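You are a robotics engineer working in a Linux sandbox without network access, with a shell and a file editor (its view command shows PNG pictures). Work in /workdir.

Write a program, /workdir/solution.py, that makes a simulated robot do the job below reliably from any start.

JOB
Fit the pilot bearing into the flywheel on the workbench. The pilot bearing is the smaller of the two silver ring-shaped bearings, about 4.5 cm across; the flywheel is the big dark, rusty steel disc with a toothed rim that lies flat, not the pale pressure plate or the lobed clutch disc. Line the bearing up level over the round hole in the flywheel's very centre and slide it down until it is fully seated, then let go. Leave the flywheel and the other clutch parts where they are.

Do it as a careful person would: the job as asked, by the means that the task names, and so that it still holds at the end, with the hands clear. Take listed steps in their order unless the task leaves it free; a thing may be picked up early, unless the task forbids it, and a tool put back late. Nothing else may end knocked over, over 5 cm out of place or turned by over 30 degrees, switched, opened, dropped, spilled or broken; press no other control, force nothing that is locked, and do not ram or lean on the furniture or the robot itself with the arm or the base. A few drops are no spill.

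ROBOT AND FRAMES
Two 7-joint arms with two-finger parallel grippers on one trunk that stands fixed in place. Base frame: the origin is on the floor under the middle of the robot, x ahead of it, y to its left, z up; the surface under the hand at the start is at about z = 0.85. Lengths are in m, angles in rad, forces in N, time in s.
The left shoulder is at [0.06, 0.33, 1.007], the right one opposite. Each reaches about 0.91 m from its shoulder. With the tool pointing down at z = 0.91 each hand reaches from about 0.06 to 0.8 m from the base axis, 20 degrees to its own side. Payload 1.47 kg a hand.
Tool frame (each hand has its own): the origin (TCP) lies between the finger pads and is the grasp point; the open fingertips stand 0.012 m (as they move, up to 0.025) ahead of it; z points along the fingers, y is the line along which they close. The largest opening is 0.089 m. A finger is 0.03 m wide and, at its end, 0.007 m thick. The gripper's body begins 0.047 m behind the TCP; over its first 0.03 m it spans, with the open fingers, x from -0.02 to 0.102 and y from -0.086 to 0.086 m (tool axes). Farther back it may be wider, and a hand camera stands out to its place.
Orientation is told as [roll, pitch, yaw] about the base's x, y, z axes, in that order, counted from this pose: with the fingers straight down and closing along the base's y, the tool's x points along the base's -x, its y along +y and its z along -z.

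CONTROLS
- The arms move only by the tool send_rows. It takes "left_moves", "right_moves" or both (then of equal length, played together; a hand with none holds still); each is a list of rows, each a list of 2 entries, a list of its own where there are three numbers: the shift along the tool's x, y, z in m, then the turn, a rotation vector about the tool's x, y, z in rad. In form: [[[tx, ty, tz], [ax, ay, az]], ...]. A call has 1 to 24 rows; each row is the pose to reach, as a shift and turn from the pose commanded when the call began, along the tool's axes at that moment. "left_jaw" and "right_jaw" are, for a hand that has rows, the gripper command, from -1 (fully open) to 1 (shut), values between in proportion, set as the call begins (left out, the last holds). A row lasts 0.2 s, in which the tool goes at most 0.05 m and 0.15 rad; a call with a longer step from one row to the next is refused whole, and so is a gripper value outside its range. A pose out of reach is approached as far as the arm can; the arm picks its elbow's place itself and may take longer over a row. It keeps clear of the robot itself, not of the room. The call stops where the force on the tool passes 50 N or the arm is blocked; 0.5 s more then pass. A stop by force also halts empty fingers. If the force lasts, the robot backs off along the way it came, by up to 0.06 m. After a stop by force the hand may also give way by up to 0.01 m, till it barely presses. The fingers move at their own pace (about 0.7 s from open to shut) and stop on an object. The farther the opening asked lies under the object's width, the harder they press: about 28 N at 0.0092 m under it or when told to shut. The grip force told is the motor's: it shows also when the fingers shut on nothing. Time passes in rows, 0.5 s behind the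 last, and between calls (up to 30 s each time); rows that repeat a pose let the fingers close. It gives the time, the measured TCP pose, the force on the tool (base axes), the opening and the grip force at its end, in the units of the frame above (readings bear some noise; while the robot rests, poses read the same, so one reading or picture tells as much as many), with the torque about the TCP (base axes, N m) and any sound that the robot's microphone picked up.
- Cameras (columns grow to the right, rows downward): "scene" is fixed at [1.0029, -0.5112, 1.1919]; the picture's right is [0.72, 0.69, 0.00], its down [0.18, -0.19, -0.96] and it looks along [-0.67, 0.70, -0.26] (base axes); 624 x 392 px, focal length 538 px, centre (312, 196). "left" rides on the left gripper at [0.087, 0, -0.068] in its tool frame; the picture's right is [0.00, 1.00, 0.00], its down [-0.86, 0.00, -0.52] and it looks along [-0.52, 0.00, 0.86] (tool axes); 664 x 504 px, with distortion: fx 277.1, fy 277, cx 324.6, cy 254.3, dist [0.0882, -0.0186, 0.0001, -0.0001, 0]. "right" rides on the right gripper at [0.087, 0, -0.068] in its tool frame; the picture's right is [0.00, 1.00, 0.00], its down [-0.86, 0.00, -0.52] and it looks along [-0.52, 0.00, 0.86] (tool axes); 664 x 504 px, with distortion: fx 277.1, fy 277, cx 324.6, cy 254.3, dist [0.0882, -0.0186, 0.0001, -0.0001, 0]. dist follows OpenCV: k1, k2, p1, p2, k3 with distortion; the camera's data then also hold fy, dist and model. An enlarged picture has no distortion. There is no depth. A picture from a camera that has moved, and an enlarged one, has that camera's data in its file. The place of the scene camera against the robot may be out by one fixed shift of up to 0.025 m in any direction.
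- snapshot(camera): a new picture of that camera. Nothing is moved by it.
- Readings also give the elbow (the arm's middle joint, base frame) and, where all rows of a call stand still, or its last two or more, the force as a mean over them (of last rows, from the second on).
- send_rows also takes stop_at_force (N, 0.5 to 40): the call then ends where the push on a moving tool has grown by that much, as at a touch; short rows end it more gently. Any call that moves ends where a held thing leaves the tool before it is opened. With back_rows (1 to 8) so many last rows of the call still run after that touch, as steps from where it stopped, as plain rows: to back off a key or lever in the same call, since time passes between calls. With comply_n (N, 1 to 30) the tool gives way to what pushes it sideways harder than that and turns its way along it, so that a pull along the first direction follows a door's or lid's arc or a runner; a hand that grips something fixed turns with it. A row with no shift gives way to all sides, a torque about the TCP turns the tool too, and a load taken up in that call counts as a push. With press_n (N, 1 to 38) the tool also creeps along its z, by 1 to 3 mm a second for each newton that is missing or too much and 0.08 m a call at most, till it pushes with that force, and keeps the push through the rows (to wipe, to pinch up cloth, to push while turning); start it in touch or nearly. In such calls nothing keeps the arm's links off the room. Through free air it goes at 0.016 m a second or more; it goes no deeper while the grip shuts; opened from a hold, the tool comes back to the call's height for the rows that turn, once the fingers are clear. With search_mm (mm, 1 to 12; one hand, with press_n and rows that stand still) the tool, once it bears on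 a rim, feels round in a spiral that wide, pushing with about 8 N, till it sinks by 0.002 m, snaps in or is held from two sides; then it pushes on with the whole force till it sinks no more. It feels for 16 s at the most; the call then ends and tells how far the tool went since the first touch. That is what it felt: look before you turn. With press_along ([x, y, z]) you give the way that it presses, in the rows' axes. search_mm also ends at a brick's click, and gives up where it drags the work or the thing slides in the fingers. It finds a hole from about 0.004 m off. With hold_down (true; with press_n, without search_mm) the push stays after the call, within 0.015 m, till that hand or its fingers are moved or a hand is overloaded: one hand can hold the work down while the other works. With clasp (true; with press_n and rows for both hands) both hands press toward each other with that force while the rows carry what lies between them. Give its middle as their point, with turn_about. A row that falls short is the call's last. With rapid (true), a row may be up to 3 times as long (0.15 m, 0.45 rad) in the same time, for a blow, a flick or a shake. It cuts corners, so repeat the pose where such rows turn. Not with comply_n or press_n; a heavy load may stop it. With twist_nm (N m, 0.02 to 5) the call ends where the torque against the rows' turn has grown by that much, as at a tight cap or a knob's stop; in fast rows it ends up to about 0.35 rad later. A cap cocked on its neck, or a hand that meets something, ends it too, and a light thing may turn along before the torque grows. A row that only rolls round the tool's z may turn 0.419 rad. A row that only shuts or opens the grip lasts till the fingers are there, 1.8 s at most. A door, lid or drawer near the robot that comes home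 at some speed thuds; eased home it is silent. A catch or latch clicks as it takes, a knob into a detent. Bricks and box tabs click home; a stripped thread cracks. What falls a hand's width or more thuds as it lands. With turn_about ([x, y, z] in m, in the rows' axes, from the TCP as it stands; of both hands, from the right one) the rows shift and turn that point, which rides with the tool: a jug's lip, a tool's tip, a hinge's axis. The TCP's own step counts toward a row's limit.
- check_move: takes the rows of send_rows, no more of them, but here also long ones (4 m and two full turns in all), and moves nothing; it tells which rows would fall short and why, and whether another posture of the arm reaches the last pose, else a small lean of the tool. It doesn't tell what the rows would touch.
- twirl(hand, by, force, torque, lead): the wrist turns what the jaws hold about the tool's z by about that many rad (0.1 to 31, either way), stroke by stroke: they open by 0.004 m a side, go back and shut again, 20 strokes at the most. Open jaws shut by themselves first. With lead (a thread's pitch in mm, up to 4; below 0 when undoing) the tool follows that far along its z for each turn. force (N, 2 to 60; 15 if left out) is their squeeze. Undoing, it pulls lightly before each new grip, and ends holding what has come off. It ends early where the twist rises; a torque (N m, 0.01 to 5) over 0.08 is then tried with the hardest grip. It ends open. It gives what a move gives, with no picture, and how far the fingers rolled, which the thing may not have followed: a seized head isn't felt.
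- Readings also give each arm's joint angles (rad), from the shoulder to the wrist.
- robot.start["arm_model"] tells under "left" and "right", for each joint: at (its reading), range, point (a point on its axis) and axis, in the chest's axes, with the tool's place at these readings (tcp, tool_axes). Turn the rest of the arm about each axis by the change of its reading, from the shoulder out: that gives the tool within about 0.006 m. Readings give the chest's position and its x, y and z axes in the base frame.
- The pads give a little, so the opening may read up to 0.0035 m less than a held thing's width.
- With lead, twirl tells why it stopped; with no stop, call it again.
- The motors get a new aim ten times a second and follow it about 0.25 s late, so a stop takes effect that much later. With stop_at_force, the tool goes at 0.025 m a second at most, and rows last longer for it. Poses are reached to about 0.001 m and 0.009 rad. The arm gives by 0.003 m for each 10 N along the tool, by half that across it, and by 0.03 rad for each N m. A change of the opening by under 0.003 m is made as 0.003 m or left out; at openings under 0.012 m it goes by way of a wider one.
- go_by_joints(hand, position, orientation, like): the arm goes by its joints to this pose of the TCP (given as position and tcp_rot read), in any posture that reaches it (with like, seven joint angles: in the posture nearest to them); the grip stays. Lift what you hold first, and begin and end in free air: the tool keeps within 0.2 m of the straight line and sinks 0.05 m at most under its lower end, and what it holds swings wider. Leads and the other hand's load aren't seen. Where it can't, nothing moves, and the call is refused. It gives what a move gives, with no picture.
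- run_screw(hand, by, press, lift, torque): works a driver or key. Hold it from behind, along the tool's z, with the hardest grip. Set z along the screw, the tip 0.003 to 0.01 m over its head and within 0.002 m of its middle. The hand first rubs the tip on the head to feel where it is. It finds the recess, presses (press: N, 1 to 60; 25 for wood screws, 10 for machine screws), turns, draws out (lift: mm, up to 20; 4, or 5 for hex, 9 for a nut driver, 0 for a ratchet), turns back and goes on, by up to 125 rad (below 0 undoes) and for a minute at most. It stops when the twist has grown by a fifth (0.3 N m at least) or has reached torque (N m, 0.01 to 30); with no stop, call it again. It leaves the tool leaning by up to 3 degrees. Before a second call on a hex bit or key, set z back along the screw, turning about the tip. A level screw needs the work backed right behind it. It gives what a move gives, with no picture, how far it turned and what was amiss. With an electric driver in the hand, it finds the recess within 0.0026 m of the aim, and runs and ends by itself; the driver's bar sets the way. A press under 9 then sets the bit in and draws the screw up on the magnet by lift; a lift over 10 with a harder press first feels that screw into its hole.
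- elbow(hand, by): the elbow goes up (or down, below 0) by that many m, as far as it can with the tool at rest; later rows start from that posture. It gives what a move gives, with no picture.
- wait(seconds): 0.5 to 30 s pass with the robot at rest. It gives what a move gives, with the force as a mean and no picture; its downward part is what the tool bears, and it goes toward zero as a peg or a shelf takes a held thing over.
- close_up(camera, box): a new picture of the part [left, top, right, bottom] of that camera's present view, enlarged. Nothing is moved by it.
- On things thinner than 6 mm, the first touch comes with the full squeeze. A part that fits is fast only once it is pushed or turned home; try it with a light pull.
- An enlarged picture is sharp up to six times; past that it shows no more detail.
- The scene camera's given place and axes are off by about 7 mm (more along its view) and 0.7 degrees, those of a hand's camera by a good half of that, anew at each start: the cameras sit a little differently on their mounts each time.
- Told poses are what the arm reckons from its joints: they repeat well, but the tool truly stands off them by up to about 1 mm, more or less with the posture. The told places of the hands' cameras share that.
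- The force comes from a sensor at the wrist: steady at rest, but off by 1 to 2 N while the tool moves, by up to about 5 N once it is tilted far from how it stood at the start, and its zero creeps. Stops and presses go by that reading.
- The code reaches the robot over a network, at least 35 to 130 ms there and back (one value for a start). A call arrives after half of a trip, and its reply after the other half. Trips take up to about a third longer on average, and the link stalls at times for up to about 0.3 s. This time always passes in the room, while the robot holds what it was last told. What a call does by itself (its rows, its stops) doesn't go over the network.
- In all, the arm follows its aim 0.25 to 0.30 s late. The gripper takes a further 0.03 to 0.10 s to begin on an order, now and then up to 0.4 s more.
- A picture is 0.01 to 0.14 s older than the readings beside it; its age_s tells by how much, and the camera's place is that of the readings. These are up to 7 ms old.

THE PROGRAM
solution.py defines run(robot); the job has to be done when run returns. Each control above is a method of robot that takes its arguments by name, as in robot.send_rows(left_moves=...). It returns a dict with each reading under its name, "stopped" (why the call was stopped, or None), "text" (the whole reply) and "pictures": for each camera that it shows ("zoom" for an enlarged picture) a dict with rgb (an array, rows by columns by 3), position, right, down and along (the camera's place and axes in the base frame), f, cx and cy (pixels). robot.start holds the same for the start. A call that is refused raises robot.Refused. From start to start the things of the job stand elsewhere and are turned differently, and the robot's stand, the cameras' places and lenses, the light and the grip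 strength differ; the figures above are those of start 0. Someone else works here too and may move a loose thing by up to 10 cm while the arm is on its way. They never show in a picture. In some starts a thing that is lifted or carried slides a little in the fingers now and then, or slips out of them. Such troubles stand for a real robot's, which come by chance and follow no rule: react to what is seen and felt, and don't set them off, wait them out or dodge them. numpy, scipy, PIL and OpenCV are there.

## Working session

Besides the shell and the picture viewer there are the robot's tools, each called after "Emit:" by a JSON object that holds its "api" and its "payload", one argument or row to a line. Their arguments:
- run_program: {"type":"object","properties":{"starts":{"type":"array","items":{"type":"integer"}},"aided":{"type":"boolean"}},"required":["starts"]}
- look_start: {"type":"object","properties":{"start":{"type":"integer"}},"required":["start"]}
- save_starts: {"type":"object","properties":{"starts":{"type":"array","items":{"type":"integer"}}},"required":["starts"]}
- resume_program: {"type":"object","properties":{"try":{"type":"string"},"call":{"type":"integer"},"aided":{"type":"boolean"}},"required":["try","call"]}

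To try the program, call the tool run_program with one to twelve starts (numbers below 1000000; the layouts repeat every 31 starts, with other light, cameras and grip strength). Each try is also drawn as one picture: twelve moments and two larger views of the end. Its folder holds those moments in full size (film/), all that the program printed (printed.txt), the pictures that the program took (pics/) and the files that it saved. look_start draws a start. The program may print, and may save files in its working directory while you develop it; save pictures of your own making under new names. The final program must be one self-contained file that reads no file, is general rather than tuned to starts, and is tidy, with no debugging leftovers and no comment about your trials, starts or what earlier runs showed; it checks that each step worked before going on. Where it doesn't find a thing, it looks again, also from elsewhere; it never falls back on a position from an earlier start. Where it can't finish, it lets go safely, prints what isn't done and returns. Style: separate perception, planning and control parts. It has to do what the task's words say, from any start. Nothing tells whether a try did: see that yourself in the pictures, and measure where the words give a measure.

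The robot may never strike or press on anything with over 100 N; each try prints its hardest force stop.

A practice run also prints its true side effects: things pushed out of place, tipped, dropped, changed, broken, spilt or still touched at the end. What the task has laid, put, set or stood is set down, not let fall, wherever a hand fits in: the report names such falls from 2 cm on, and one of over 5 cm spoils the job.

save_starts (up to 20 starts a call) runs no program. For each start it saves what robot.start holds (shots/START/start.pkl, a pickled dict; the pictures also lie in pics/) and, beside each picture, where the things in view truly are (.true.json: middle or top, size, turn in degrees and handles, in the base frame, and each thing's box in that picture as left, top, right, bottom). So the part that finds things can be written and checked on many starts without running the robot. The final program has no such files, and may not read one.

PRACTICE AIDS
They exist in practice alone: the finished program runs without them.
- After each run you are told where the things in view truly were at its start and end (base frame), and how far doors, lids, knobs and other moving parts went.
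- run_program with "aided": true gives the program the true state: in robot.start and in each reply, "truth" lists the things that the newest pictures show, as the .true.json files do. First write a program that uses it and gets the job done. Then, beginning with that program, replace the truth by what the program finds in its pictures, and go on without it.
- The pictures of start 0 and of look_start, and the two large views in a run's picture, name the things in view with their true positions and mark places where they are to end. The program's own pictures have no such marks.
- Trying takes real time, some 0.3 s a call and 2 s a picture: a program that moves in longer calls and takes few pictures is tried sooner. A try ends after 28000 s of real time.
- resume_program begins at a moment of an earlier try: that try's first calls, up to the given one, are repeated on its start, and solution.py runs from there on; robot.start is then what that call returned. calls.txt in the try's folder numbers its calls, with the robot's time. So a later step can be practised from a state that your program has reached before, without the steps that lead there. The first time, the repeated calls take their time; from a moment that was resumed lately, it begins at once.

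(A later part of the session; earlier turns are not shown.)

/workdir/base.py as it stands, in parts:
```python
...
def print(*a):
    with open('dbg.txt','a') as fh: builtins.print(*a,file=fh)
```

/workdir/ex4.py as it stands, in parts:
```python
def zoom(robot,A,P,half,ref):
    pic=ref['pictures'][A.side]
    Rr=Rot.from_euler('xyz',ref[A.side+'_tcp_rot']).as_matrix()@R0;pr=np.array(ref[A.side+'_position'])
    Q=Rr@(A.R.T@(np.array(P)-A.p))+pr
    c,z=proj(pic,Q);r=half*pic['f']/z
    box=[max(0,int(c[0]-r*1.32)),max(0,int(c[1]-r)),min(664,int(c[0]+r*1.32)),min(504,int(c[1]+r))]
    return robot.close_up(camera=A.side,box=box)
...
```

Emit:
{"api": "run_program", "payload": {
  "starts": [124,125,126,127,128,129,130],
  "aided": false
}}

```text
start 124: the program ran to its end; ended at 118 s after 82 calls; force stops 0; side effects: none; picture: runs/024_start124/film.png
truly, at the start (base frame, m): pilot bearing middle [0.521, -0.124, 0.855], turned -13.0 degrees; flywheel's centre bore top [0.741, 0.054, 0.857], turned -90.0 degrees; cover bolt middle [0.62, 0.086, 0.884], turned -90.0 degrees; small washer middle [0.624, 0.21, 0.853], turned -90.0 degrees; plastic tag middle [0.63, 0.015, 0.851], turned -90.0 degrees; plastic tag middle [0.631, -0.219, 0.851], turned -90.0 degrees; black card end middle [0.665, 0.218, 0.853], turned to 0.0 degrees (shut 0.0, open 150.0); cover bolt middle [0.653, -0.034, 0.884], turned -90.0 degrees; cover bolt middle [0.709, 0.175, 0.884], turned -90.0 degrees; purple battery pack release button middle [0.723, 0.266, 0.895], slid to -0.0 (shut 0.0, open 0.003); pressure plate middle [0.736, -0.161, 0.894], turned -90.0 degrees; flattened wiper sleeve middle [0.731, 0.216, 0.853], turned -90.0 degrees; flywheel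 middle [0.741, 0.054, 0.875], turned -90.0 degrees; terminal clamp bolt middle [0.681, -0.338, 0.861], turned to -0.0 degrees (shut 0.0, open 720.0); red box flap middle [0.677, -0.34, 0.851], turned -90.0 degrees
truly, at the end (base frame, m): pilot bearing middle [0.741, 0.054, 0.863], turned -15.0 degrees; flywheel's centre bore top [0.741, 0.054, 0.857], turned -90.0 degrees; cover bolt middle [0.652, -0.034, 0.884], turned -90.0 degrees; plastic tag middle [0.631, -0.219, 0.851], turned -90.0 degrees; pressure plate middle [0.735, -0.161, 0.894], turned -90.0 degrees; plastic tag middle [0.63, 0.015, 0.851], turned -90.0 degrees; cover bolt middle [0.62, 0.087, 0.884], turned -90.0 degrees; cardboard sheet middle [0.775, -0.037, 0.855], turned -90.0 degrees; round cream release button middle [0.724, -0.336, 0.9], slid to -0.0 (shut 0.0, open 0.004); flywheel middle [0.741, 0.054, 0.875], turned -90.0 degrees; terminal clamp bolt middle [0.68, -0.338, 0.861], turned to -0.0 degrees (shut 0.0, open 720.0); red box flap middle [0.677, -0.339, 0.851], turned -90.0 degrees; battery terminal clamp middle [0.682, -0.358, 0.859], turned -98.0 degrees; vice jaw middle [0.32, 0.76, 0.92], slid to 0.0 (shut 0.0, open 0.08); dusty battery pack middle [0.775, -0.327, 0.884], turned -85.0 degrees; vice screw bar middle [0.245, 0.76, 0.896], turned to 0.0 degrees (shut 0.0, open 200.0)
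truly, parts that move: black card end turns from 0 (shut) to 150 (open) degrees: 0 at the start, 0 to 0 on the way, 0 at the end; purple battery pack release button slides from 0 (shut) to 3 (open) mm: -0 at the start, -0 to -0 on the way, -0 at the end; terminal clamp bolt turns from 0 (shut) to 720 (open) degrees: -0 at the start, -0 to -0 on the way, -0 at the end; vice jaw slides from 0 (shut) to 80 (open) mm: 0 at the start, 0 to 0 on the way, 0 at the end; vice screw bar turns from 0 (shut) to 200 (open) degrees: 0 at the start, 0 to 0 on the way, 0 at the end; round cream release button slides from 0 (shut) to 4 (open) mm: -0 at the start, -0 to -0 on the way, -0 at the end; black card end turns from 0 (shut) to 150 (open) degrees: 0 at the start, 0 to 0 on the way, 0 at the end; black card end turns from 0 (shut) to 150 (open) degrees: 0 at the start, 0 to 0 on the way, 0 at the end
The pilot bearing is seated in the flywheel.

start 125: the program ran to its end; ended at 265 s after 171 calls; force stops 0; side effects: none; picture: runs/024_start125/film.png
truly, at the start (base frame, m): pilot bearing middle [0.535, 0.075, 0.855], turned -13.0 degrees; flywheel's centre bore top [0.741, -0.046, 0.857], turned -90.0 degrees; small washer middle [0.624, 0.11, 0.853], turned -90.0 degrees; cover bolt middle [0.62, -0.014, 0.884], turned -90.0 degrees; black card end middle [0.665, 0.118, 0.853], turned to 0.0 degrees (shut 0.0, open 150.0); cover bolt middle [0.653, -0.134, 0.884], turned -90.0 degrees; cover bolt middle [0.709, 0.075, 0.884], turned -90.0 degrees; purple battery pack release button middle [0.723, 0.166, 0.895], slid to -0.0 (shut 0.0, open 0.003); plastic tag middle [0.63, -0.085, 0.851], turned -90.0 degrees; parts scale tare button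 middle [0.639, 0.37, 0.869], slid to -0.0 (shut 0.0, open 0.002); flattened wiper sleeve middle [0.73, 0.116, 0.853], turned -90.0 degrees
truly, at the end (base frame, m): pilot bearing middle [0.741, -0.045, 0.863], turned 179.0 degrees; flywheel's centre bore top [0.741, -0.046, 0.857], turned -90.0 degrees; small washer middle [0.624, 0.11, 0.853], turned -90.0 degrees; cover bolt middle [0.62, -0.014, 0.884], turned -90.0 degrees; cover bolt middle [0.708, 0.075, 0.884], turned -90.0 degrees; purple battery pack release button middle [0.723, 0.166, 0.895], slid to -0.0 (shut 0.0, open 0.003); black card end middle [0.664, 0.118, 0.853], turned to 0.0 degrees (shut 0.0, open 150.0); flattened wiper sleeve middle [0.73, 0.116, 0.853], turned -90.0 degrees; purple battery pack middle [0.769, 0.156, 0.878], turned -102.0 degrees; plastic tag middle [0.63, -0.085, 0.851], turned -90.0 degrees; flywheel middle [0.741, -0.046, 0.875], turned -90.0 degrees; cover bolt middle [0.652, -0.134, 0.884], turned -90.0 degrees; parts scale tare button middle [0.639, 0.37, 0.869], slid to -0.0 (shut 0.0, open 0.002); oily cardboard middle [0.765, -0.025, 0.851], turned -90.0 degrees; cover bolt middle [0.829, 0.042, 0.884], turned -90.0 degrees; grey voltage converter middle [0.846, 0.22, 0.881], turned -82.0 degrees
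truly, parts that move: black card end turns from 0 (shut) to 150 (open) degrees: 0 at the start, 0 to 0 on the way, 0 at the end; purple battery pack release button slides from 0 (shut) to 3 (open) mm: -0 at the start, -0 to -0 on the way, -0 at the end; parts scale tare button slides from 0 (shut) to 2 (open) mm: -0 at the start, -0 to -0 on the way, -0 at the end; black card end turns from 0 (shut) to 150 (open) degrees: 0 at the start, 0 to 0 on the way, 0 at the end; black card end turns from 0 (shut) to 150 (open) degrees: 0 at the start, 0 to 0 on the way, 0 at the end; black card end turns from 0 (shut) to 150 (open) degrees: 0 at the start, 0 to 0 on the way, 0 at the end
The pilot bearing is seated in the flywheel.

start 126: the program ran to its end; ended at 135 s after 99 calls; force stops 0; side effects: none; picture: runs/024_start126/film.png
truly, at the start (base frame, m): pilot bearing middle [0.512, 0.286, 0.855], turned -28.0 degrees; flywheel's centre bore top [0.691, 0.054, 0.857], turned -90.0 degrees; cover bolt middle [0.603, -0.034, 0.884], turned -90.0 degrees; cover bolt middle [0.57, 0.086, 0.884], turned -90.0 degrees; plastic tag middle [0.58, 0.015, 0.851], turned -90.0 degrees; pressure plate middle [0.686, -0.161, 0.894], turned -90.0 degrees; flywheel middle [0.691, 0.054, 0.875], turned -90.0 degrees; plastic tag middle [0.581, -0.219, 0.851], turned -90.0 degrees; small washer middle [0.574, 0.21, 0.853], turned -90.0 degrees; cover bolt middle [0.659, 0.175, 0.884], turned -90.0 degrees; cardboard sheet middle [0.725, -0.037, 0.855], turned -90.0 degrees; black card end middle [0.615, 0.218, 0.853], turned to 0.0 degrees (shut 0.0, open 150.0); purple battery pack release button middle [0.673, 0.266, 0.895], slid to -0.0 (shut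 0.0, open 0.003); oily cardboard middle [0.715, 0.075, 0.851], turned -90.0 degrees; parts scale tare button middle [0.589, 0.47, 0.869], slid to -0.0 (shut 0.0, open 0.002); cover bolt middle [0.812, 0.022, 0.884], turned -90.0 degrees
truly, at the end (base frame, m): pilot bearing middle [0.691, 0.055, 0.863], turned -58.0 degrees; flywheel's centre bore top [0.691, 0.054, 0.857], turned -90.0 degrees; cover bolt middle [0.57, 0.087, 0.884], turned -90.0 degrees; cover bolt middle [0.658, 0.175, 0.884], turned -90.0 degrees; small washer middle [0.574, 0.21, 0.853], turned -90.0 degrees; cover bolt middle [0.602, -0.034, 0.884], turned -90.0 degrees; plastic tag middle [0.58, 0.015, 0.851], turned -90.0 degrees; black card end middle [0.614, 0.218, 0.853], turned to 0.0 degrees (shut 0.0, open 150.0); flywheel middle [0.691, 0.054, 0.875], turned -90.0 degrees; purple battery pack release button middle [0.672, 0.266, 0.895], slid to -0.0 (shut 0.0, open 0.003); oily cardboard middle [0.715, 0.075, 0.851], turned -90.0 degrees; purple battery pack middle [0.719, 0.256, 0.878], turned -102.0 degrees; cover bolt middle [0.779, 0.143, 0.884], turned -90.0 degrees; cardboard sheet middle [0.725, -0.037, 0.855], turned -90.0 degrees; cover bolt middle [0.812, 0.022, 0.884], turned -90.0 degrees; purple padded envelope middle [0.858, 0.126, 0.966], turned -91.0 degrees
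truly, parts that move: black card end turns from 0 (shut) to 150 (open) degrees: 0 at the start, 0 to 0 on the way, 0 at the end; purple battery pack release button slides from 0 (shut) to 3 (open) mm: -0 at the start, -0 to -0 on the way, -0 at the end; parts scale tare button slides from 0 (shut) to 2 (open) mm: -0 at the start, -0 to -0 on the way, -0 at the end; black card end turns from 0 (shut) to 150 (open) degrees: 0 at the start, 0 to 0 on the way, 0 at the end; black card end turns from 0 (shut) to 150 (open) degrees: 0 at the start, 0 to 0 on the way, 0 at the end; black card end turns from 0 (shut) to 150 (open) degrees: 0 at the start, 0 to 0 on the way, 0 at the end
The pilot bearing is seated in the flywheel.

start 127: the program ran to its end; ended at 136 s after 119 calls; force stops 0; side effects: none; picture: runs/024_start127/film.png
truly, at the start (base frame, m): pilot bearing middle [0.453, -0.013, 0.855], turned 35.0 degrees; flywheel's centre bore top [0.741, 0.054, 0.857], turned -90.0 degrees; cover bolt middle [0.62, 0.086, 0.884], turned -90.0 degrees; small washer middle [0.624, 0.21, 0.853], turned -90.0 degrees; cover bolt middle [0.653, -0.034, 0.884], turned -90.0 degrees; plastic tag middle [0.631, -0.219, 0.851], turned -90.0 degrees; plastic tag middle [0.63, 0.015, 0.851], turned -90.0 degrees; black card end middle [0.665, 0.218, 0.853], turned to 0.0 degrees (shut 0.0, open 150.0); cover bolt middle [0.709, 0.175, 0.884], turned -90.0 degrees
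truly, at the end (base frame, m): pilot bearing middle [0.741, 0.054, 0.863], turned 55.0 degrees; flywheel's centre bore top [0.741, 0.054, 0.857], turned -90.0 degrees; cover bolt middle [0.62, 0.086, 0.884], turned -90.0 degrees; cover bolt middle [0.708, 0.175, 0.884], turned -90.0 degrees; small washer middle [0.624, 0.21, 0.853], turned -90.0 degrees; cover bolt middle [0.652, -0.034, 0.884], turned -90.0 degrees; plastic tag middle [0.63, 0.015, 0.851], turned -90.0 degrees; black card end middle [0.664, 0.218, 0.853], turned to 0.0 degrees (shut 0.0, open 150.0); purple battery pack release button middle [0.722, 0.266, 0.895], slid to -0.0 (shut 0.0, open 0.003); flywheel middle [0.741, 0.054, 0.875], turned -90.0 degrees; oily cardboard middle [0.765, 0.075, 0.851], turned -90.0 degrees; purple battery pack middle [0.769, 0.256, 0.878], turned -102.0 degrees; cover bolt middle [0.829, 0.142, 0.884], turned -90.0 degrees; cardboard sheet middle [0.775, -0.037, 0.855], turned -90.0 degrees; cover bolt middle [0.861, 0.022, 0.884], turned -90.0 degrees; pressure plate middle [0.735, -0.161, 0.894], turned -90.0 degrees
truly, parts that move: black card end turns from 0 (shut) to 150 (open) degrees: 0 at the start, 0 to 0 on the way, 0 at the end; vice jaw slides from 0 (shut) to 80 (open) mm: 0 at the start, 0 to 0 on the way, 0 at the end; vice screw bar turns from 0 (shut) to 200 (open) degrees: 0 at the start, 0 to 0 on the way, 0 at the end; round cream release button slides from 0 (shut) to 4 (open) mm: -0 at the start, -0 to -0 on the way, -0 at the end; terminal clamp bolt turns from 0 (shut) to 720 (open) degrees: -0 at the start, -0 to -0 on the way, -0 at the end; parts scale tare button slides from 0 (shut) to 2 (open) mm: -0 at the start, -0 to -0 on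 the way, -0 at the end; black card end turns from 0 (shut) to 150 (open) degrees: 0 at the start, 0 to 0 on the way, 0 at the end; purple battery pack release button slides from 0 (shut) to 3 (open) mm: -0 at the start, -0 to -0 on the way, -0 at the end
The pilot bearing is seated in the flywheel.

start 128: the program ran to its end; ended at 108 s after 76 calls; force stops 0; side effects: none; picture: runs/024_start128/film.png
truly, at the start (base frame, m): pilot bearing middle [0.548, 0.003, 0.855], turned -162.0 degrees; flywheel's centre bore top [0.791, 0.054, 0.857], turned -90.0 degrees; cover bolt middle [0.703, -0.034, 0.884], turned -90.0 degrees; plastic tag middle [0.68, 0.015, 0.851], turned -90.0 degrees; cover bolt middle [0.67, 0.086, 0.884], turned -90.0 degrees; plastic tag middle [0.681, -0.219, 0.851], turned -90.0 degrees; small washer middle [0.674, 0.21, 0.853], turned -90.0 degrees
truly, at the end (base frame, m): pilot bearing middle [0.79, 0.054, 0.863], turned -146.0 degrees; flywheel's centre bore top [0.791, 0.054, 0.857], turned -90.0 degrees; cover bolt middle [0.67, 0.086, 0.884], turned -90.0 degrees; small washer middle [0.674, 0.21, 0.853], turned -90.0 degrees; plastic tag middle [0.68, 0.015, 0.851], turned -90.0 degrees; cover bolt middle [0.758, 0.175, 0.884], turned -90.0 degrees; cover bolt middle [0.702, -0.034, 0.884], turned -90.0 degrees; black card end middle [0.714, 0.218, 0.853], turned to 0.0 degrees (shut 0.0, open 150.0); flywheel middle [0.791, 0.054, 0.875], turned -90.0 degrees; oily cardboard middle [0.815, 0.075, 0.851], turned -90.0 degrees; cover bolt middle [0.879, 0.142, 0.884], turned -90.0 degrees; cardboard sheet middle [0.825, -0.037, 0.855], turned -90.0 degrees; pressure plate middle [0.785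, -0.161, 0.894], turned -90.0 degrees; cover bolt middle [0.911, 0.022, 0.884], turned -90.0 degrees; plastic tag middle [0.681, -0.219, 0.851], turned -90.0 degrees
truly, parts that move: round cream release button slides from 0 (shut) to 4 (open) mm: -0 at the start, -0 to -0 on the way, -0 at the end; terminal clamp bolt turns from 0 (shut) to 720 (open) degrees: -0 at the start, -0 to -0 on the way, -0 at the end; black card end turns from 0 (shut) to 150 (open) degrees: 0 at the start, 0 to 0 on the way, 0 at the end; purple battery pack release button slides from 0 (shut) to 3 (open) mm: -0 at the start, -0 to -0 on the way, -0 at the end; black card end turns from 0 (shut) to 150 (open) degrees: 0 at the start, 0 to 0 on the way, 0 at the end; black card end turns from 0 (shut) to 150 (open) degrees: 0 at the start, 0 to 0 on the way, 0 at the end
The pilot bearing is seated in the flywheel.

start 129: the program ran to its end; ended at 126 s after 83 calls; force stops 0; side effects: none; picture: runs/024_start129/film.png
truly, at the start (base frame, m): pilot bearing middle [0.426, 0.003, 0.855], turned -89.0 degrees; flywheel's centre bore top [0.791, -0.046, 0.857], turned -90.0 degrees; cover bolt middle [0.67, -0.014, 0.884], turned -90.0 degrees; cover bolt middle [0.703, -0.134, 0.884], turned -90.0 degrees; plastic tag middle [0.68, -0.085, 0.851], turned -90.0 degrees; small washer middle [0.674, 0.11, 0.853], turned -90.0 degrees; plastic tag middle [0.681, -0.319, 0.851], turned -90.0 degrees
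truly, at the end (base frame, m): pilot bearing middle [0.791, -0.046, 0.863], turned -125.0 degrees; flywheel's centre bore top [0.791, -0.046, 0.857], turned -90.0 degrees; cover bolt middle [0.702, -0.134, 0.884], turned -90.0 degrees; cover bolt middle [0.67, -0.013, 0.884], turned -90.0 degrees; plastic tag middle [0.68, -0.085, 0.851], turned -90.0 degrees; flywheel middle [0.791, -0.046, 0.875], turned -90.0 degrees; pressure plate middle [0.785, -0.261, 0.894], turned -90.0 degrees; plastic tag middle [0.681, -0.319, 0.851], turned -90.0 degrees; cover bolt middle [0.759, 0.075, 0.884], turned -90.0 degrees; small washer middle [0.674, 0.11, 0.853], turned -90.0 degrees; cardboard sheet middle [0.825, -0.137, 0.855], turned -90.0 degrees; black card end middle [0.715, 0.118, 0.853], turned to 0.0 degrees (shut 0.0, open 150.0); oily cardboard middle [0.815, -0.025, 0.851], turned -90.0 degrees; flattened wiper sleeve middle [0.78, 0.116, 0.853], turned -90.0 degrees; purple battery pack release button middle [0.773, 0.166, 0.895], slid to -0.0 (shut 0.0, open 0.003); cover bolt middle [0.912, -0.078, 0.884], turned -90.0 degrees
truly, parts that move: black card end turns from 0 (shut) to 150 (open) degrees: 0 at the start, 0 to 0 on the way, 0 at the end; purple battery pack release button slides from 0 (shut) to 3 (open) mm: -0 at the start, -0 to -0 on the way, -0 at the end; parts scale tare button slides from 0 (shut) to 2 (open) mm: -0 at the start, -0 to -0 on the way, -0 at the end; black card end turns from 0 (shut) to 150 (open) degrees: 0 at the start, 0 to 0 on the way, 0 at the end; black card end turns from 0 (shut) to 150 (open) degrees: 0 at the start, 0 to 0 on the way, 0 at the end
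The pilot bearing is seated in the flywheel.

start 130: the program ran to its end; ended at 125 s after 94 calls; force stops 0; side effects: none; picture: runs/024_start130/film.png
truly, at the start (base frame, m): pilot bearing middle [0.388, 0.258, 0.855], turned 57.0 degrees; flywheel's centre bore top [0.741, 0.054, 0.857], turned -90.0 degrees; cover bolt middle [0.653, -0.034, 0.884], turned -90.0 degrees; cover bolt middle [0.62, 0.086, 0.884], turned -90.0 degrees; plastic tag middle [0.63, 0.015, 0.851], turned -90.0 degrees; plastic tag middle [0.631, -0.219, 0.851], turned -90.0 degrees; small washer middle [0.624, 0.21, 0.853], turned -90.0 degrees; pressure plate middle [0.736, -0.161, 0.894], turned -90.0 degrees; parts scale tare button middle [0.639, 0.47, 0.869], slid to -0.0 (shut 0.0, open 0.002); black card end middle [0.665, 0.218, 0.853], turned to 0.0 degrees (shut 0.0, open 150.0); flywheel middle [0.741, 0.054, 0.875], turned -90.0 degrees
truly, at the end (base frame, m): pilot bearing middle [0.741, 0.054, 0.863], turned 62.0 degrees; flywheel's centre bore top [0.741, 0.054, 0.857], turned -90.0 degrees; cover bolt middle [0.62, 0.086, 0.884], turned -90.0 degrees; cover bolt middle [0.709, 0.175, 0.884], turned -90.0 degrees; cover bolt middle [0.652, -0.034, 0.884], turned -90.0 degrees; plastic tag middle [0.63, 0.015, 0.851], turned -90.0 degrees; purple battery pack release button middle [0.723, 0.266, 0.895], slid to -0.0 (shut 0.0, open 0.003); flywheel middle [0.741, 0.054, 0.875], turned -90.0 degrees; oily cardboard middle [0.765, 0.075, 0.851], turned -90.0 degrees; purple battery pack middle [0.769, 0.256, 0.878], turned -102.0 degrees; cover bolt middle [0.829, 0.142, 0.884], turned -90.0 degrees; cardboard sheet middle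 [0.775, -0.037, 0.855], turned -90.0 degrees; cover bolt middle [0.862, 0.021, 0.884], turned -90.0 degrees; pressure plate middle [0.736, -0.161, 0.894], turned -90.0 degrees; purple padded envelope middle [0.908, 0.125, 0.966], turned -91.0 degrees; short steel punch middle [0.87, 0.201, 0.857], turned -90.0 degrees
truly, parts that move: parts scale tare button slides from 0 (shut) to 2 (open) mm: -0 at the start, -0 to -0 on the way, -0 at the end; black card end turns from 0 (shut) to 150 (open) degrees: 0 at the start, 0 to 0 on the way, 0 at the end; black card end turns from 0 (shut) to 150 (open) degrees: 0 at the start, 0 to 0 on the way, 0 at the end; purple battery pack release button slides from 0 (shut) to 3 (open) mm: -0 at the start, -0 to -0 on the way, -0 at the end; black card end turns from 0 (shut) to 150 (open) degrees: 0 at the start, 0 to 0 on the way, 0 at the end
The pilot bearing is seated in the flywheel.
```

View /workdir/runs/024_start125/film.png

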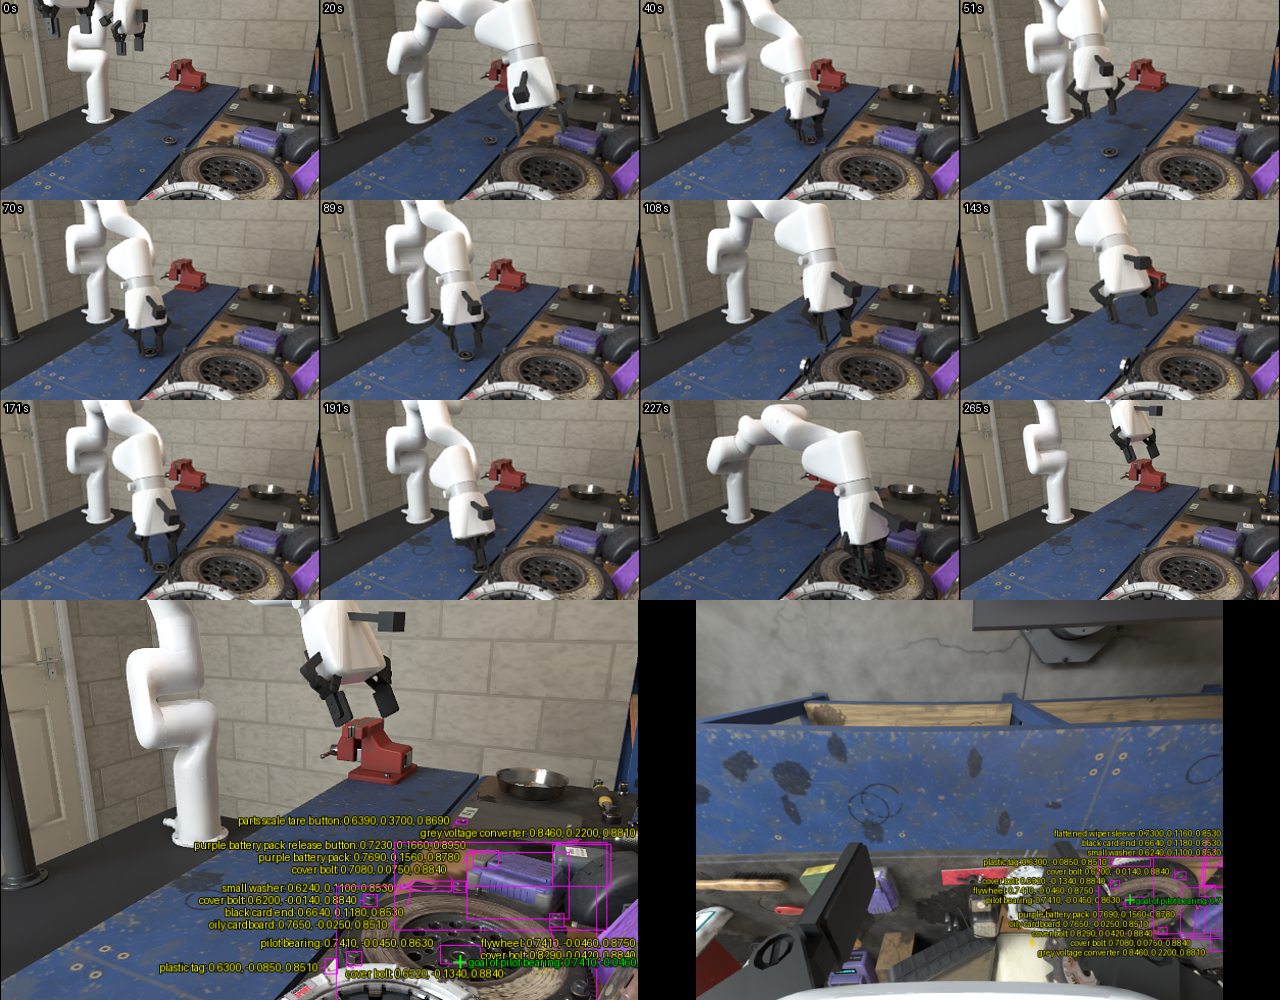

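```bash
cd /workdir && python3 - <<'E'
import glob
for d in sorted(glob.glob('runs/02[234]_start*')):
    L=[l.split() for l in open(d+'/calls.txt')]
    ev=[]
    for i,l in enumerate(L):
        if l[3]=='wait':
            before=[x[3][0] for x in L[max(0,i-5):i]]
            after=[]
            for x in L[i+1:]:
                if x[3]!='send_rows': break
                after.append(x)
            ev.append(f"call {l[0]} t={l[1]} before={''.join(before)} rows_after={len(after)} dts={[round(float(b[1])-float(a[1]),1) for a,b in zip([l]+after,after)]}")
    print(d[5:],L[-1][1],'picks',sum(l[3]=='check_move' for l in L),'looks',sum(l[3]=='snapshot' for l in L),'arms',sum(l[3]=='go_by_joints' for l in L))
    for e in ev: print('     ',e)
E
awk '{printf "%s:%s:%s ", $1,$2,substr($4,1,2)} END {print ""}' runs/024_start125/calls.txt; ls runs/024_start125/pics | grep png | tr '\n' ' '
```

```text
022_start100 163.4 picks 3 looks 4 arms 1
      call 47 t=77.4 before=sscss rows_after=5 dts=[2.1, 1.3, 1.3, 1.1, 1.9]
022_start101 94.5 picks 1 looks 2 arms 1
022_start102 130.1 picks 3 looks 4 arms 1
      call 44 t=67.5 before=sscss rows_after=5 dts=[1.8, 1.1, 1.2, 0.9, 1.8]
022_start103 97.2 picks 1 looks 2 arms 1
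022_start104 132.2 picks 1 looks 3 arms 2
022_start105 105.0 picks 1 looks 2 arms 1
022_start106 125.8 picks 1 looks 2 arms 1
022_start107 111.8 picks 2 looks 3 arms 1
      call 29 t=44.2 before=csssc rows_after=7 dts=[1.2, 3.5, 1.6, 1.2, 1.3, 1.0, 1.7]
022_start108 106.1 picks 1 looks 2 arms 1
022_start109 87.0 picks 1 looks 2 arms 1
022_start110 94.2 picks 1 looks 2 arms 1
022_start111 88.0 picks 1 looks 2 arms 1
023_start112 116.3 picks 2 looks 3 arms 1
      call 32 t=49.4 before=sscss rows_after=5 dts=[1.7, 1.2, 1.2, 1.0, 1.6]
023_start113 136.2 picks 2 looks 3 arms 1
023_start114 120.5 picks 2 looks 3 arms 1
023_start115 96.4 picks 1 looks 2 arms 1
023_start116 115.3 picks 2 looks 3 arms 1
      call 34 t=49.3 before=ssscs rows_after=5 dts=[1.8, 1.2, 1.2, 1.0, 1.8]
023_start117 124.1 picks 2 looks 3 arms 1
023_start118 107.1 picks 1 looks 2 arms 1
023_start119 104.7 picks 1 looks 2 arms 1
023_start120 114.8 picks 1 looks 2 arms 1
023_start121 88.9 picks 1 looks 2 arms 1
023_start122 118.3 picks 2 looks 3 arms 1
023_start123 126.1 picks 1 looks 2 arms 1
024_start124 118.0 picks 2 looks 3 arms 1
024_start125 264.5 picks 5 looks 8 arms 1
      call 30 t=46.6 before=sscss rows_after=5 dts=[1.8, 1.2, 1.2, 1.0, 1.8]
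      call 51 t=74.4 before=sscss rows_after=5 dts=[1.8, 1.2, 1.2, 1.0, 1.6]
      call 74 t=104.3 before=cssss rows_after=5 dts=[2.0, 1.3, 1.0, 1.2, 1.8]
024_start126 135.0 picks 3 looks 4 arms 1
      call 44 t=68.3 before=sscss rows_after=5 dts=[1.8, 1.1, 1.2, 1.0, 1.7]
024_start127 135.9 picks 1 looks 3 arms 2
024_start128 107.7 picks 1 looks 3 arms 2
024_start129 126.3 picks 2 looks 4 arms 2
024_start130 124.6 picks 2 looks 3 arms 1
1:4.6:se 2:5.8:se 3:9.5:go 4:10.7:se 5:10.7:sn 6:12.9:se 7:13.0:cl 8:15.9:se 9:16.0:cl 10:20.3:se 11:20.4:cl 12:23.1:se 13:23.2:cl 14:25.8:se 15:25.8:sn 16:26.2:cl 17:26.6:ch 18:27.6:se 19:29.2:se 20:33.9:se 21:33.9:cl 22:35.1:se 23:38.6:se 24:38.6:cl 25:39.9:se 26:41.5:se 27:41.6:cl 28:43.0:se 29:45.0:se 30:46.6:wa 31:48.4:se 32:49.6:se 33:50.8:se 34:51.8:se 35:53.6:se 36:53.7:sn 37:54.1:cl 38:54.5:ch 39:55.5:se 40:57.3:se 41:61.9:se 42:62.0:cl 43:63.3:se 44:66.9:se 45:67.0:cl 46:68.2:se 47:70.0:se 48:70.1:cl 49:71.6:se 50:72.8:se 51:74.4:wa 52:76.2:se 53:77.4:se 54:78.6:se 55:79.6:se 56:81.2:se 57:81.3:sn 58:81.7:cl 59:82.0:ch 60:83.1:se 61:84.9:se 62:89.5:se 63:89.5:cl 64:90.8:se 65:94.1:se 66:94.2:cl 67:95.5:se 68:97.1:se 69:97.2:cl 70:98.6:se 71:99.6:se 72:101.0:se 73:102.8:se 74:104.3:wa 75:106.3:se 76:107.6:se 77:108.6:se 78:109.8:se 79:111.6:se 80:111.7:sn 81:112.1:cl 82:118.2:cl 83:122.9:cl 84:134.5:cl 85:142.9:se 86:145.0:se 87:150.4:se 88:152.6:se 89:156.4:se 90:157.6:se 91:158.8:se 92:160.0:se 93:162.0:se 94:162.1:sn 95:162.4:cl 96:162.7:ch 97:163.9:se 98:165.5:se 99:170.1:se 100:170.2:cl 101:171.5:se 102:173.3:se 103:174.5:se 104:175.9:se 105:177.0:se 106:178.8:se 107:178.8:sn 108:179.3:cl 109:180.9:se 110:183.3:se 111:188.7:se 112:191.0:se 113:195.7:se 114:196.8:se 115:198.3:se 116:199.5:se 117:201.5:se 118:201.5:sn 119:201.9:cl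 120:202.3:ch 121:204.1:se 122:205.9:se 123:210.5:se 124:210.6:cl 125:211.8:se 126:215.2:se 127:215.3:cl 128:216.5:se 129:218.1:se 130:218.2:cl 131:219.6:se 132:221.2:se 133:222.6:se 134:225.4:se 135:225.4:cl 136:225.8:cl 137:227.3:se 138:228.3:se 139:228.3:cl 140:228.7:cl 141:229.8:se 142:230.8:se 143:231.8:se 144:232.8:se 145:233.8:se 146:234.8:se 147:234.9:cl 148:235.2:cl 149:237.8:se 150:237.8:cl 151:238.1:cl 152:239.8:se 153:241.0:se 154:242.2:se 155:242.3:cl 156:242.5:cl 157:244.6:se 158:246.0:se 159:248.1:se 160:249.9:se 161:252.6:se 162:253.8:se 163:254.9:se 164:256.7:se 165:257.9:se 166:258.0:cl 167:258.2:cl 168:259.7:se 169:260.7:se 170:262.9:se 171:264.5:se 
000_left.png 000_right.png 000_scene.png 006_left.png 009_zoom.png 011_zoom.png 014_zoom.png 016_zoom.png 019_left.png 020_zoom.png 026_zoom.png 029_zoom.png 033_zoom.png 044_left.png 045_zoom.png 051_zoom.png 055_zoom.png 059_zoom.png 070_left.png 071_zoom.png 077_zoom.png 080_zoom.png 084_zoom.png 097_left.png 098_zoom.png 099_zoom.png 101_zoom.png 102_zoom.png 116_left.png 117_zoom.png 122_zoom.png 130_left.png 131_zoom.png 144_left.png 145_zoom.png 150_zoom.png 154_zoom.png 157_zoom.png 162_zoom.png 163_zoom.png 167_zoom.png 168_zoom.png 175_zoom.png 176_zoom.png 178_zoom.png 179_zoom.png 184_zoom.png 185_zoom.png 196_zoom.png 197_zoom.png 
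```

```bash
cd /workdir && python3 - <<'E'
import glob
from PIL import Image, ImageDraw
ds=[glob.glob(f'runs/02[234]_start{s}')[0] for s in (100,102,113,114,117,122,124,126,129,130)]
W,H=220,167
S=Image.new('RGB',(6*W,5*H))
for i,d in enumerate(ds):
    L=[l.split() for l in open(d+'/calls.txt')]
    pics=sorted(p for p in glob.glob(d+'/pics/*.png') if '/000_' not in p)
    shots=[l for l in L if l[3] in('snapshot','close_up')]
    assert len(pics)==len(shots),(d,len(pics),len(shots))
    first=[int(l[0]) for l in L if l[3]=='check_move'][0]
    k=[j for j,l in enumerate(shots) if int(l[0])>first][0]
    for c,j in enumerate((k-1,k,k+1)):
        im=Image.open(pics[j]).convert('RGB').resize((W,H))
        ImageDraw.Draw(im).text((4,4),f"{d.split('_')[-1]} t={shots[j][1]}",fill=(255,255,0))
        S.paste(im,(((i%2)*3+c)*W,(i//2)*H))
S.save('sheet_second_approach.png')
ds=sorted(glob.glob('runs/02[34]_start*'))
W,H=264,200
S=Image.new('RGB',(5*W,4*H))
for i,d in enumerate(ds):
    im=Image.open(sorted(glob.glob(d+'/pics/*zoom.png'))[-1]).convert('RGB').resize((W,H))
    ImageDraw.Draw(im).text((4,4),d.split('_')[-1],fill=(255,255,0))
    S.paste(im,((i%5)*W,(i//5)*H))
S.save('sheet_023_end.png')
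E
for d in runs/02[234]_start*; do cmp -s $d/solution.py solution.py || echo "differs $d"; done; grep -nE "open\(|truth|imwrite|dbg|pickle|aided" solution.py
```

```text
(no output)
```

View /workdir/sheet_second_approach.png

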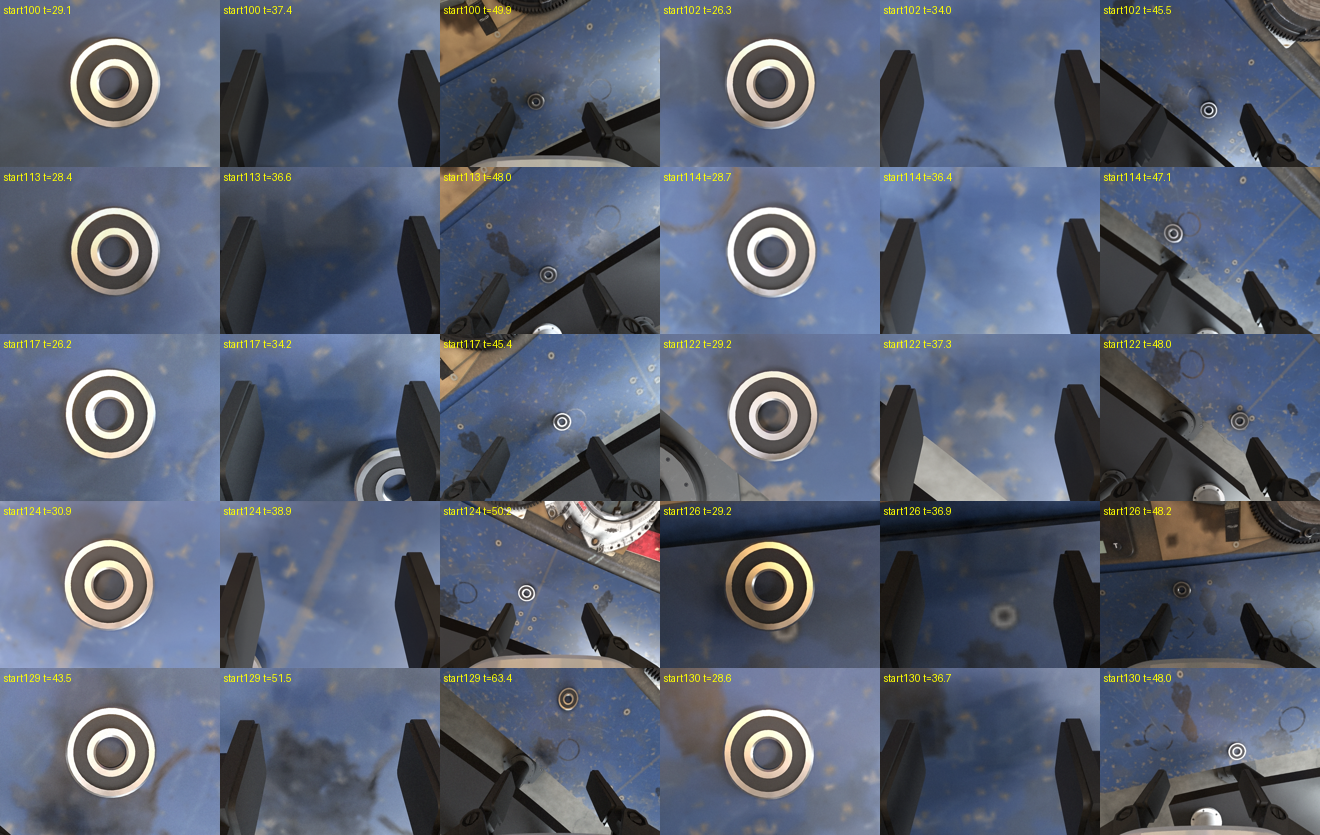

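View /workdir/sheet_023_end.png

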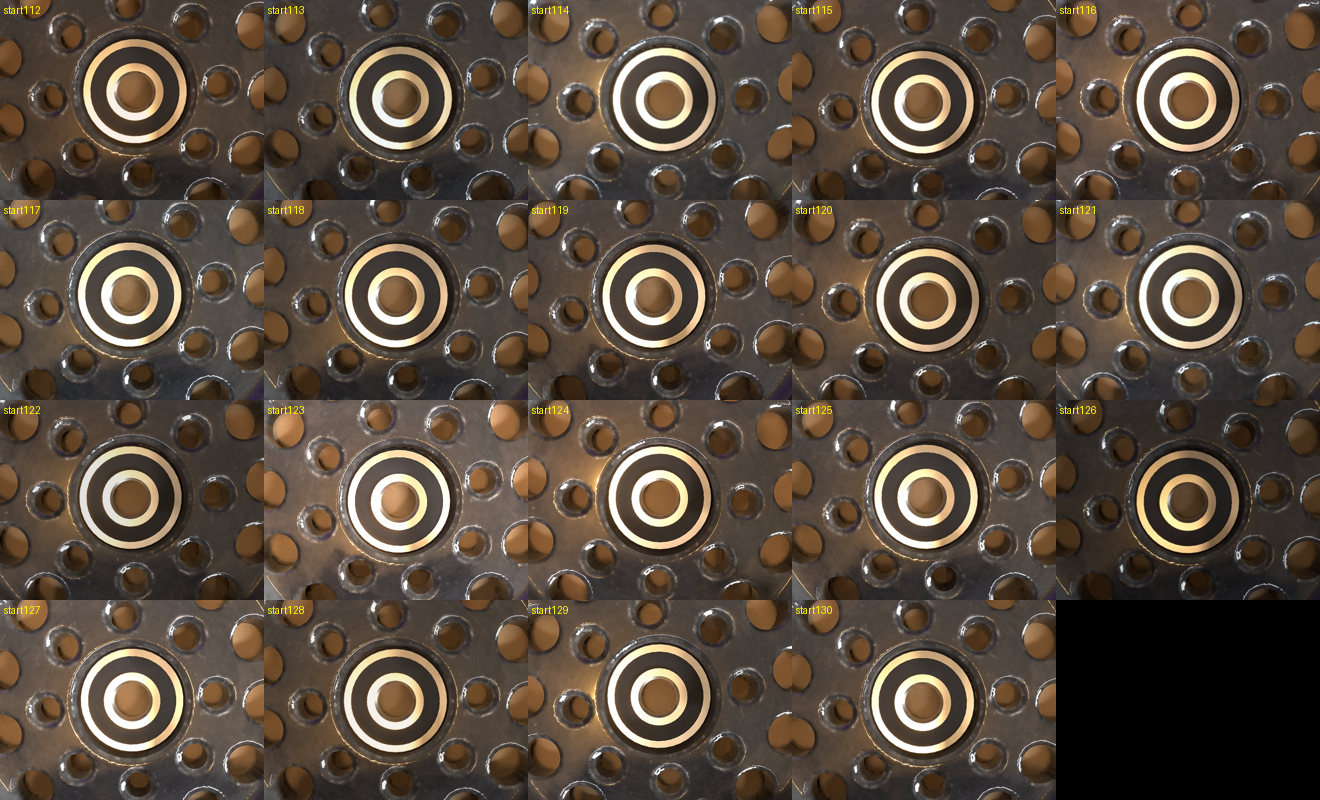

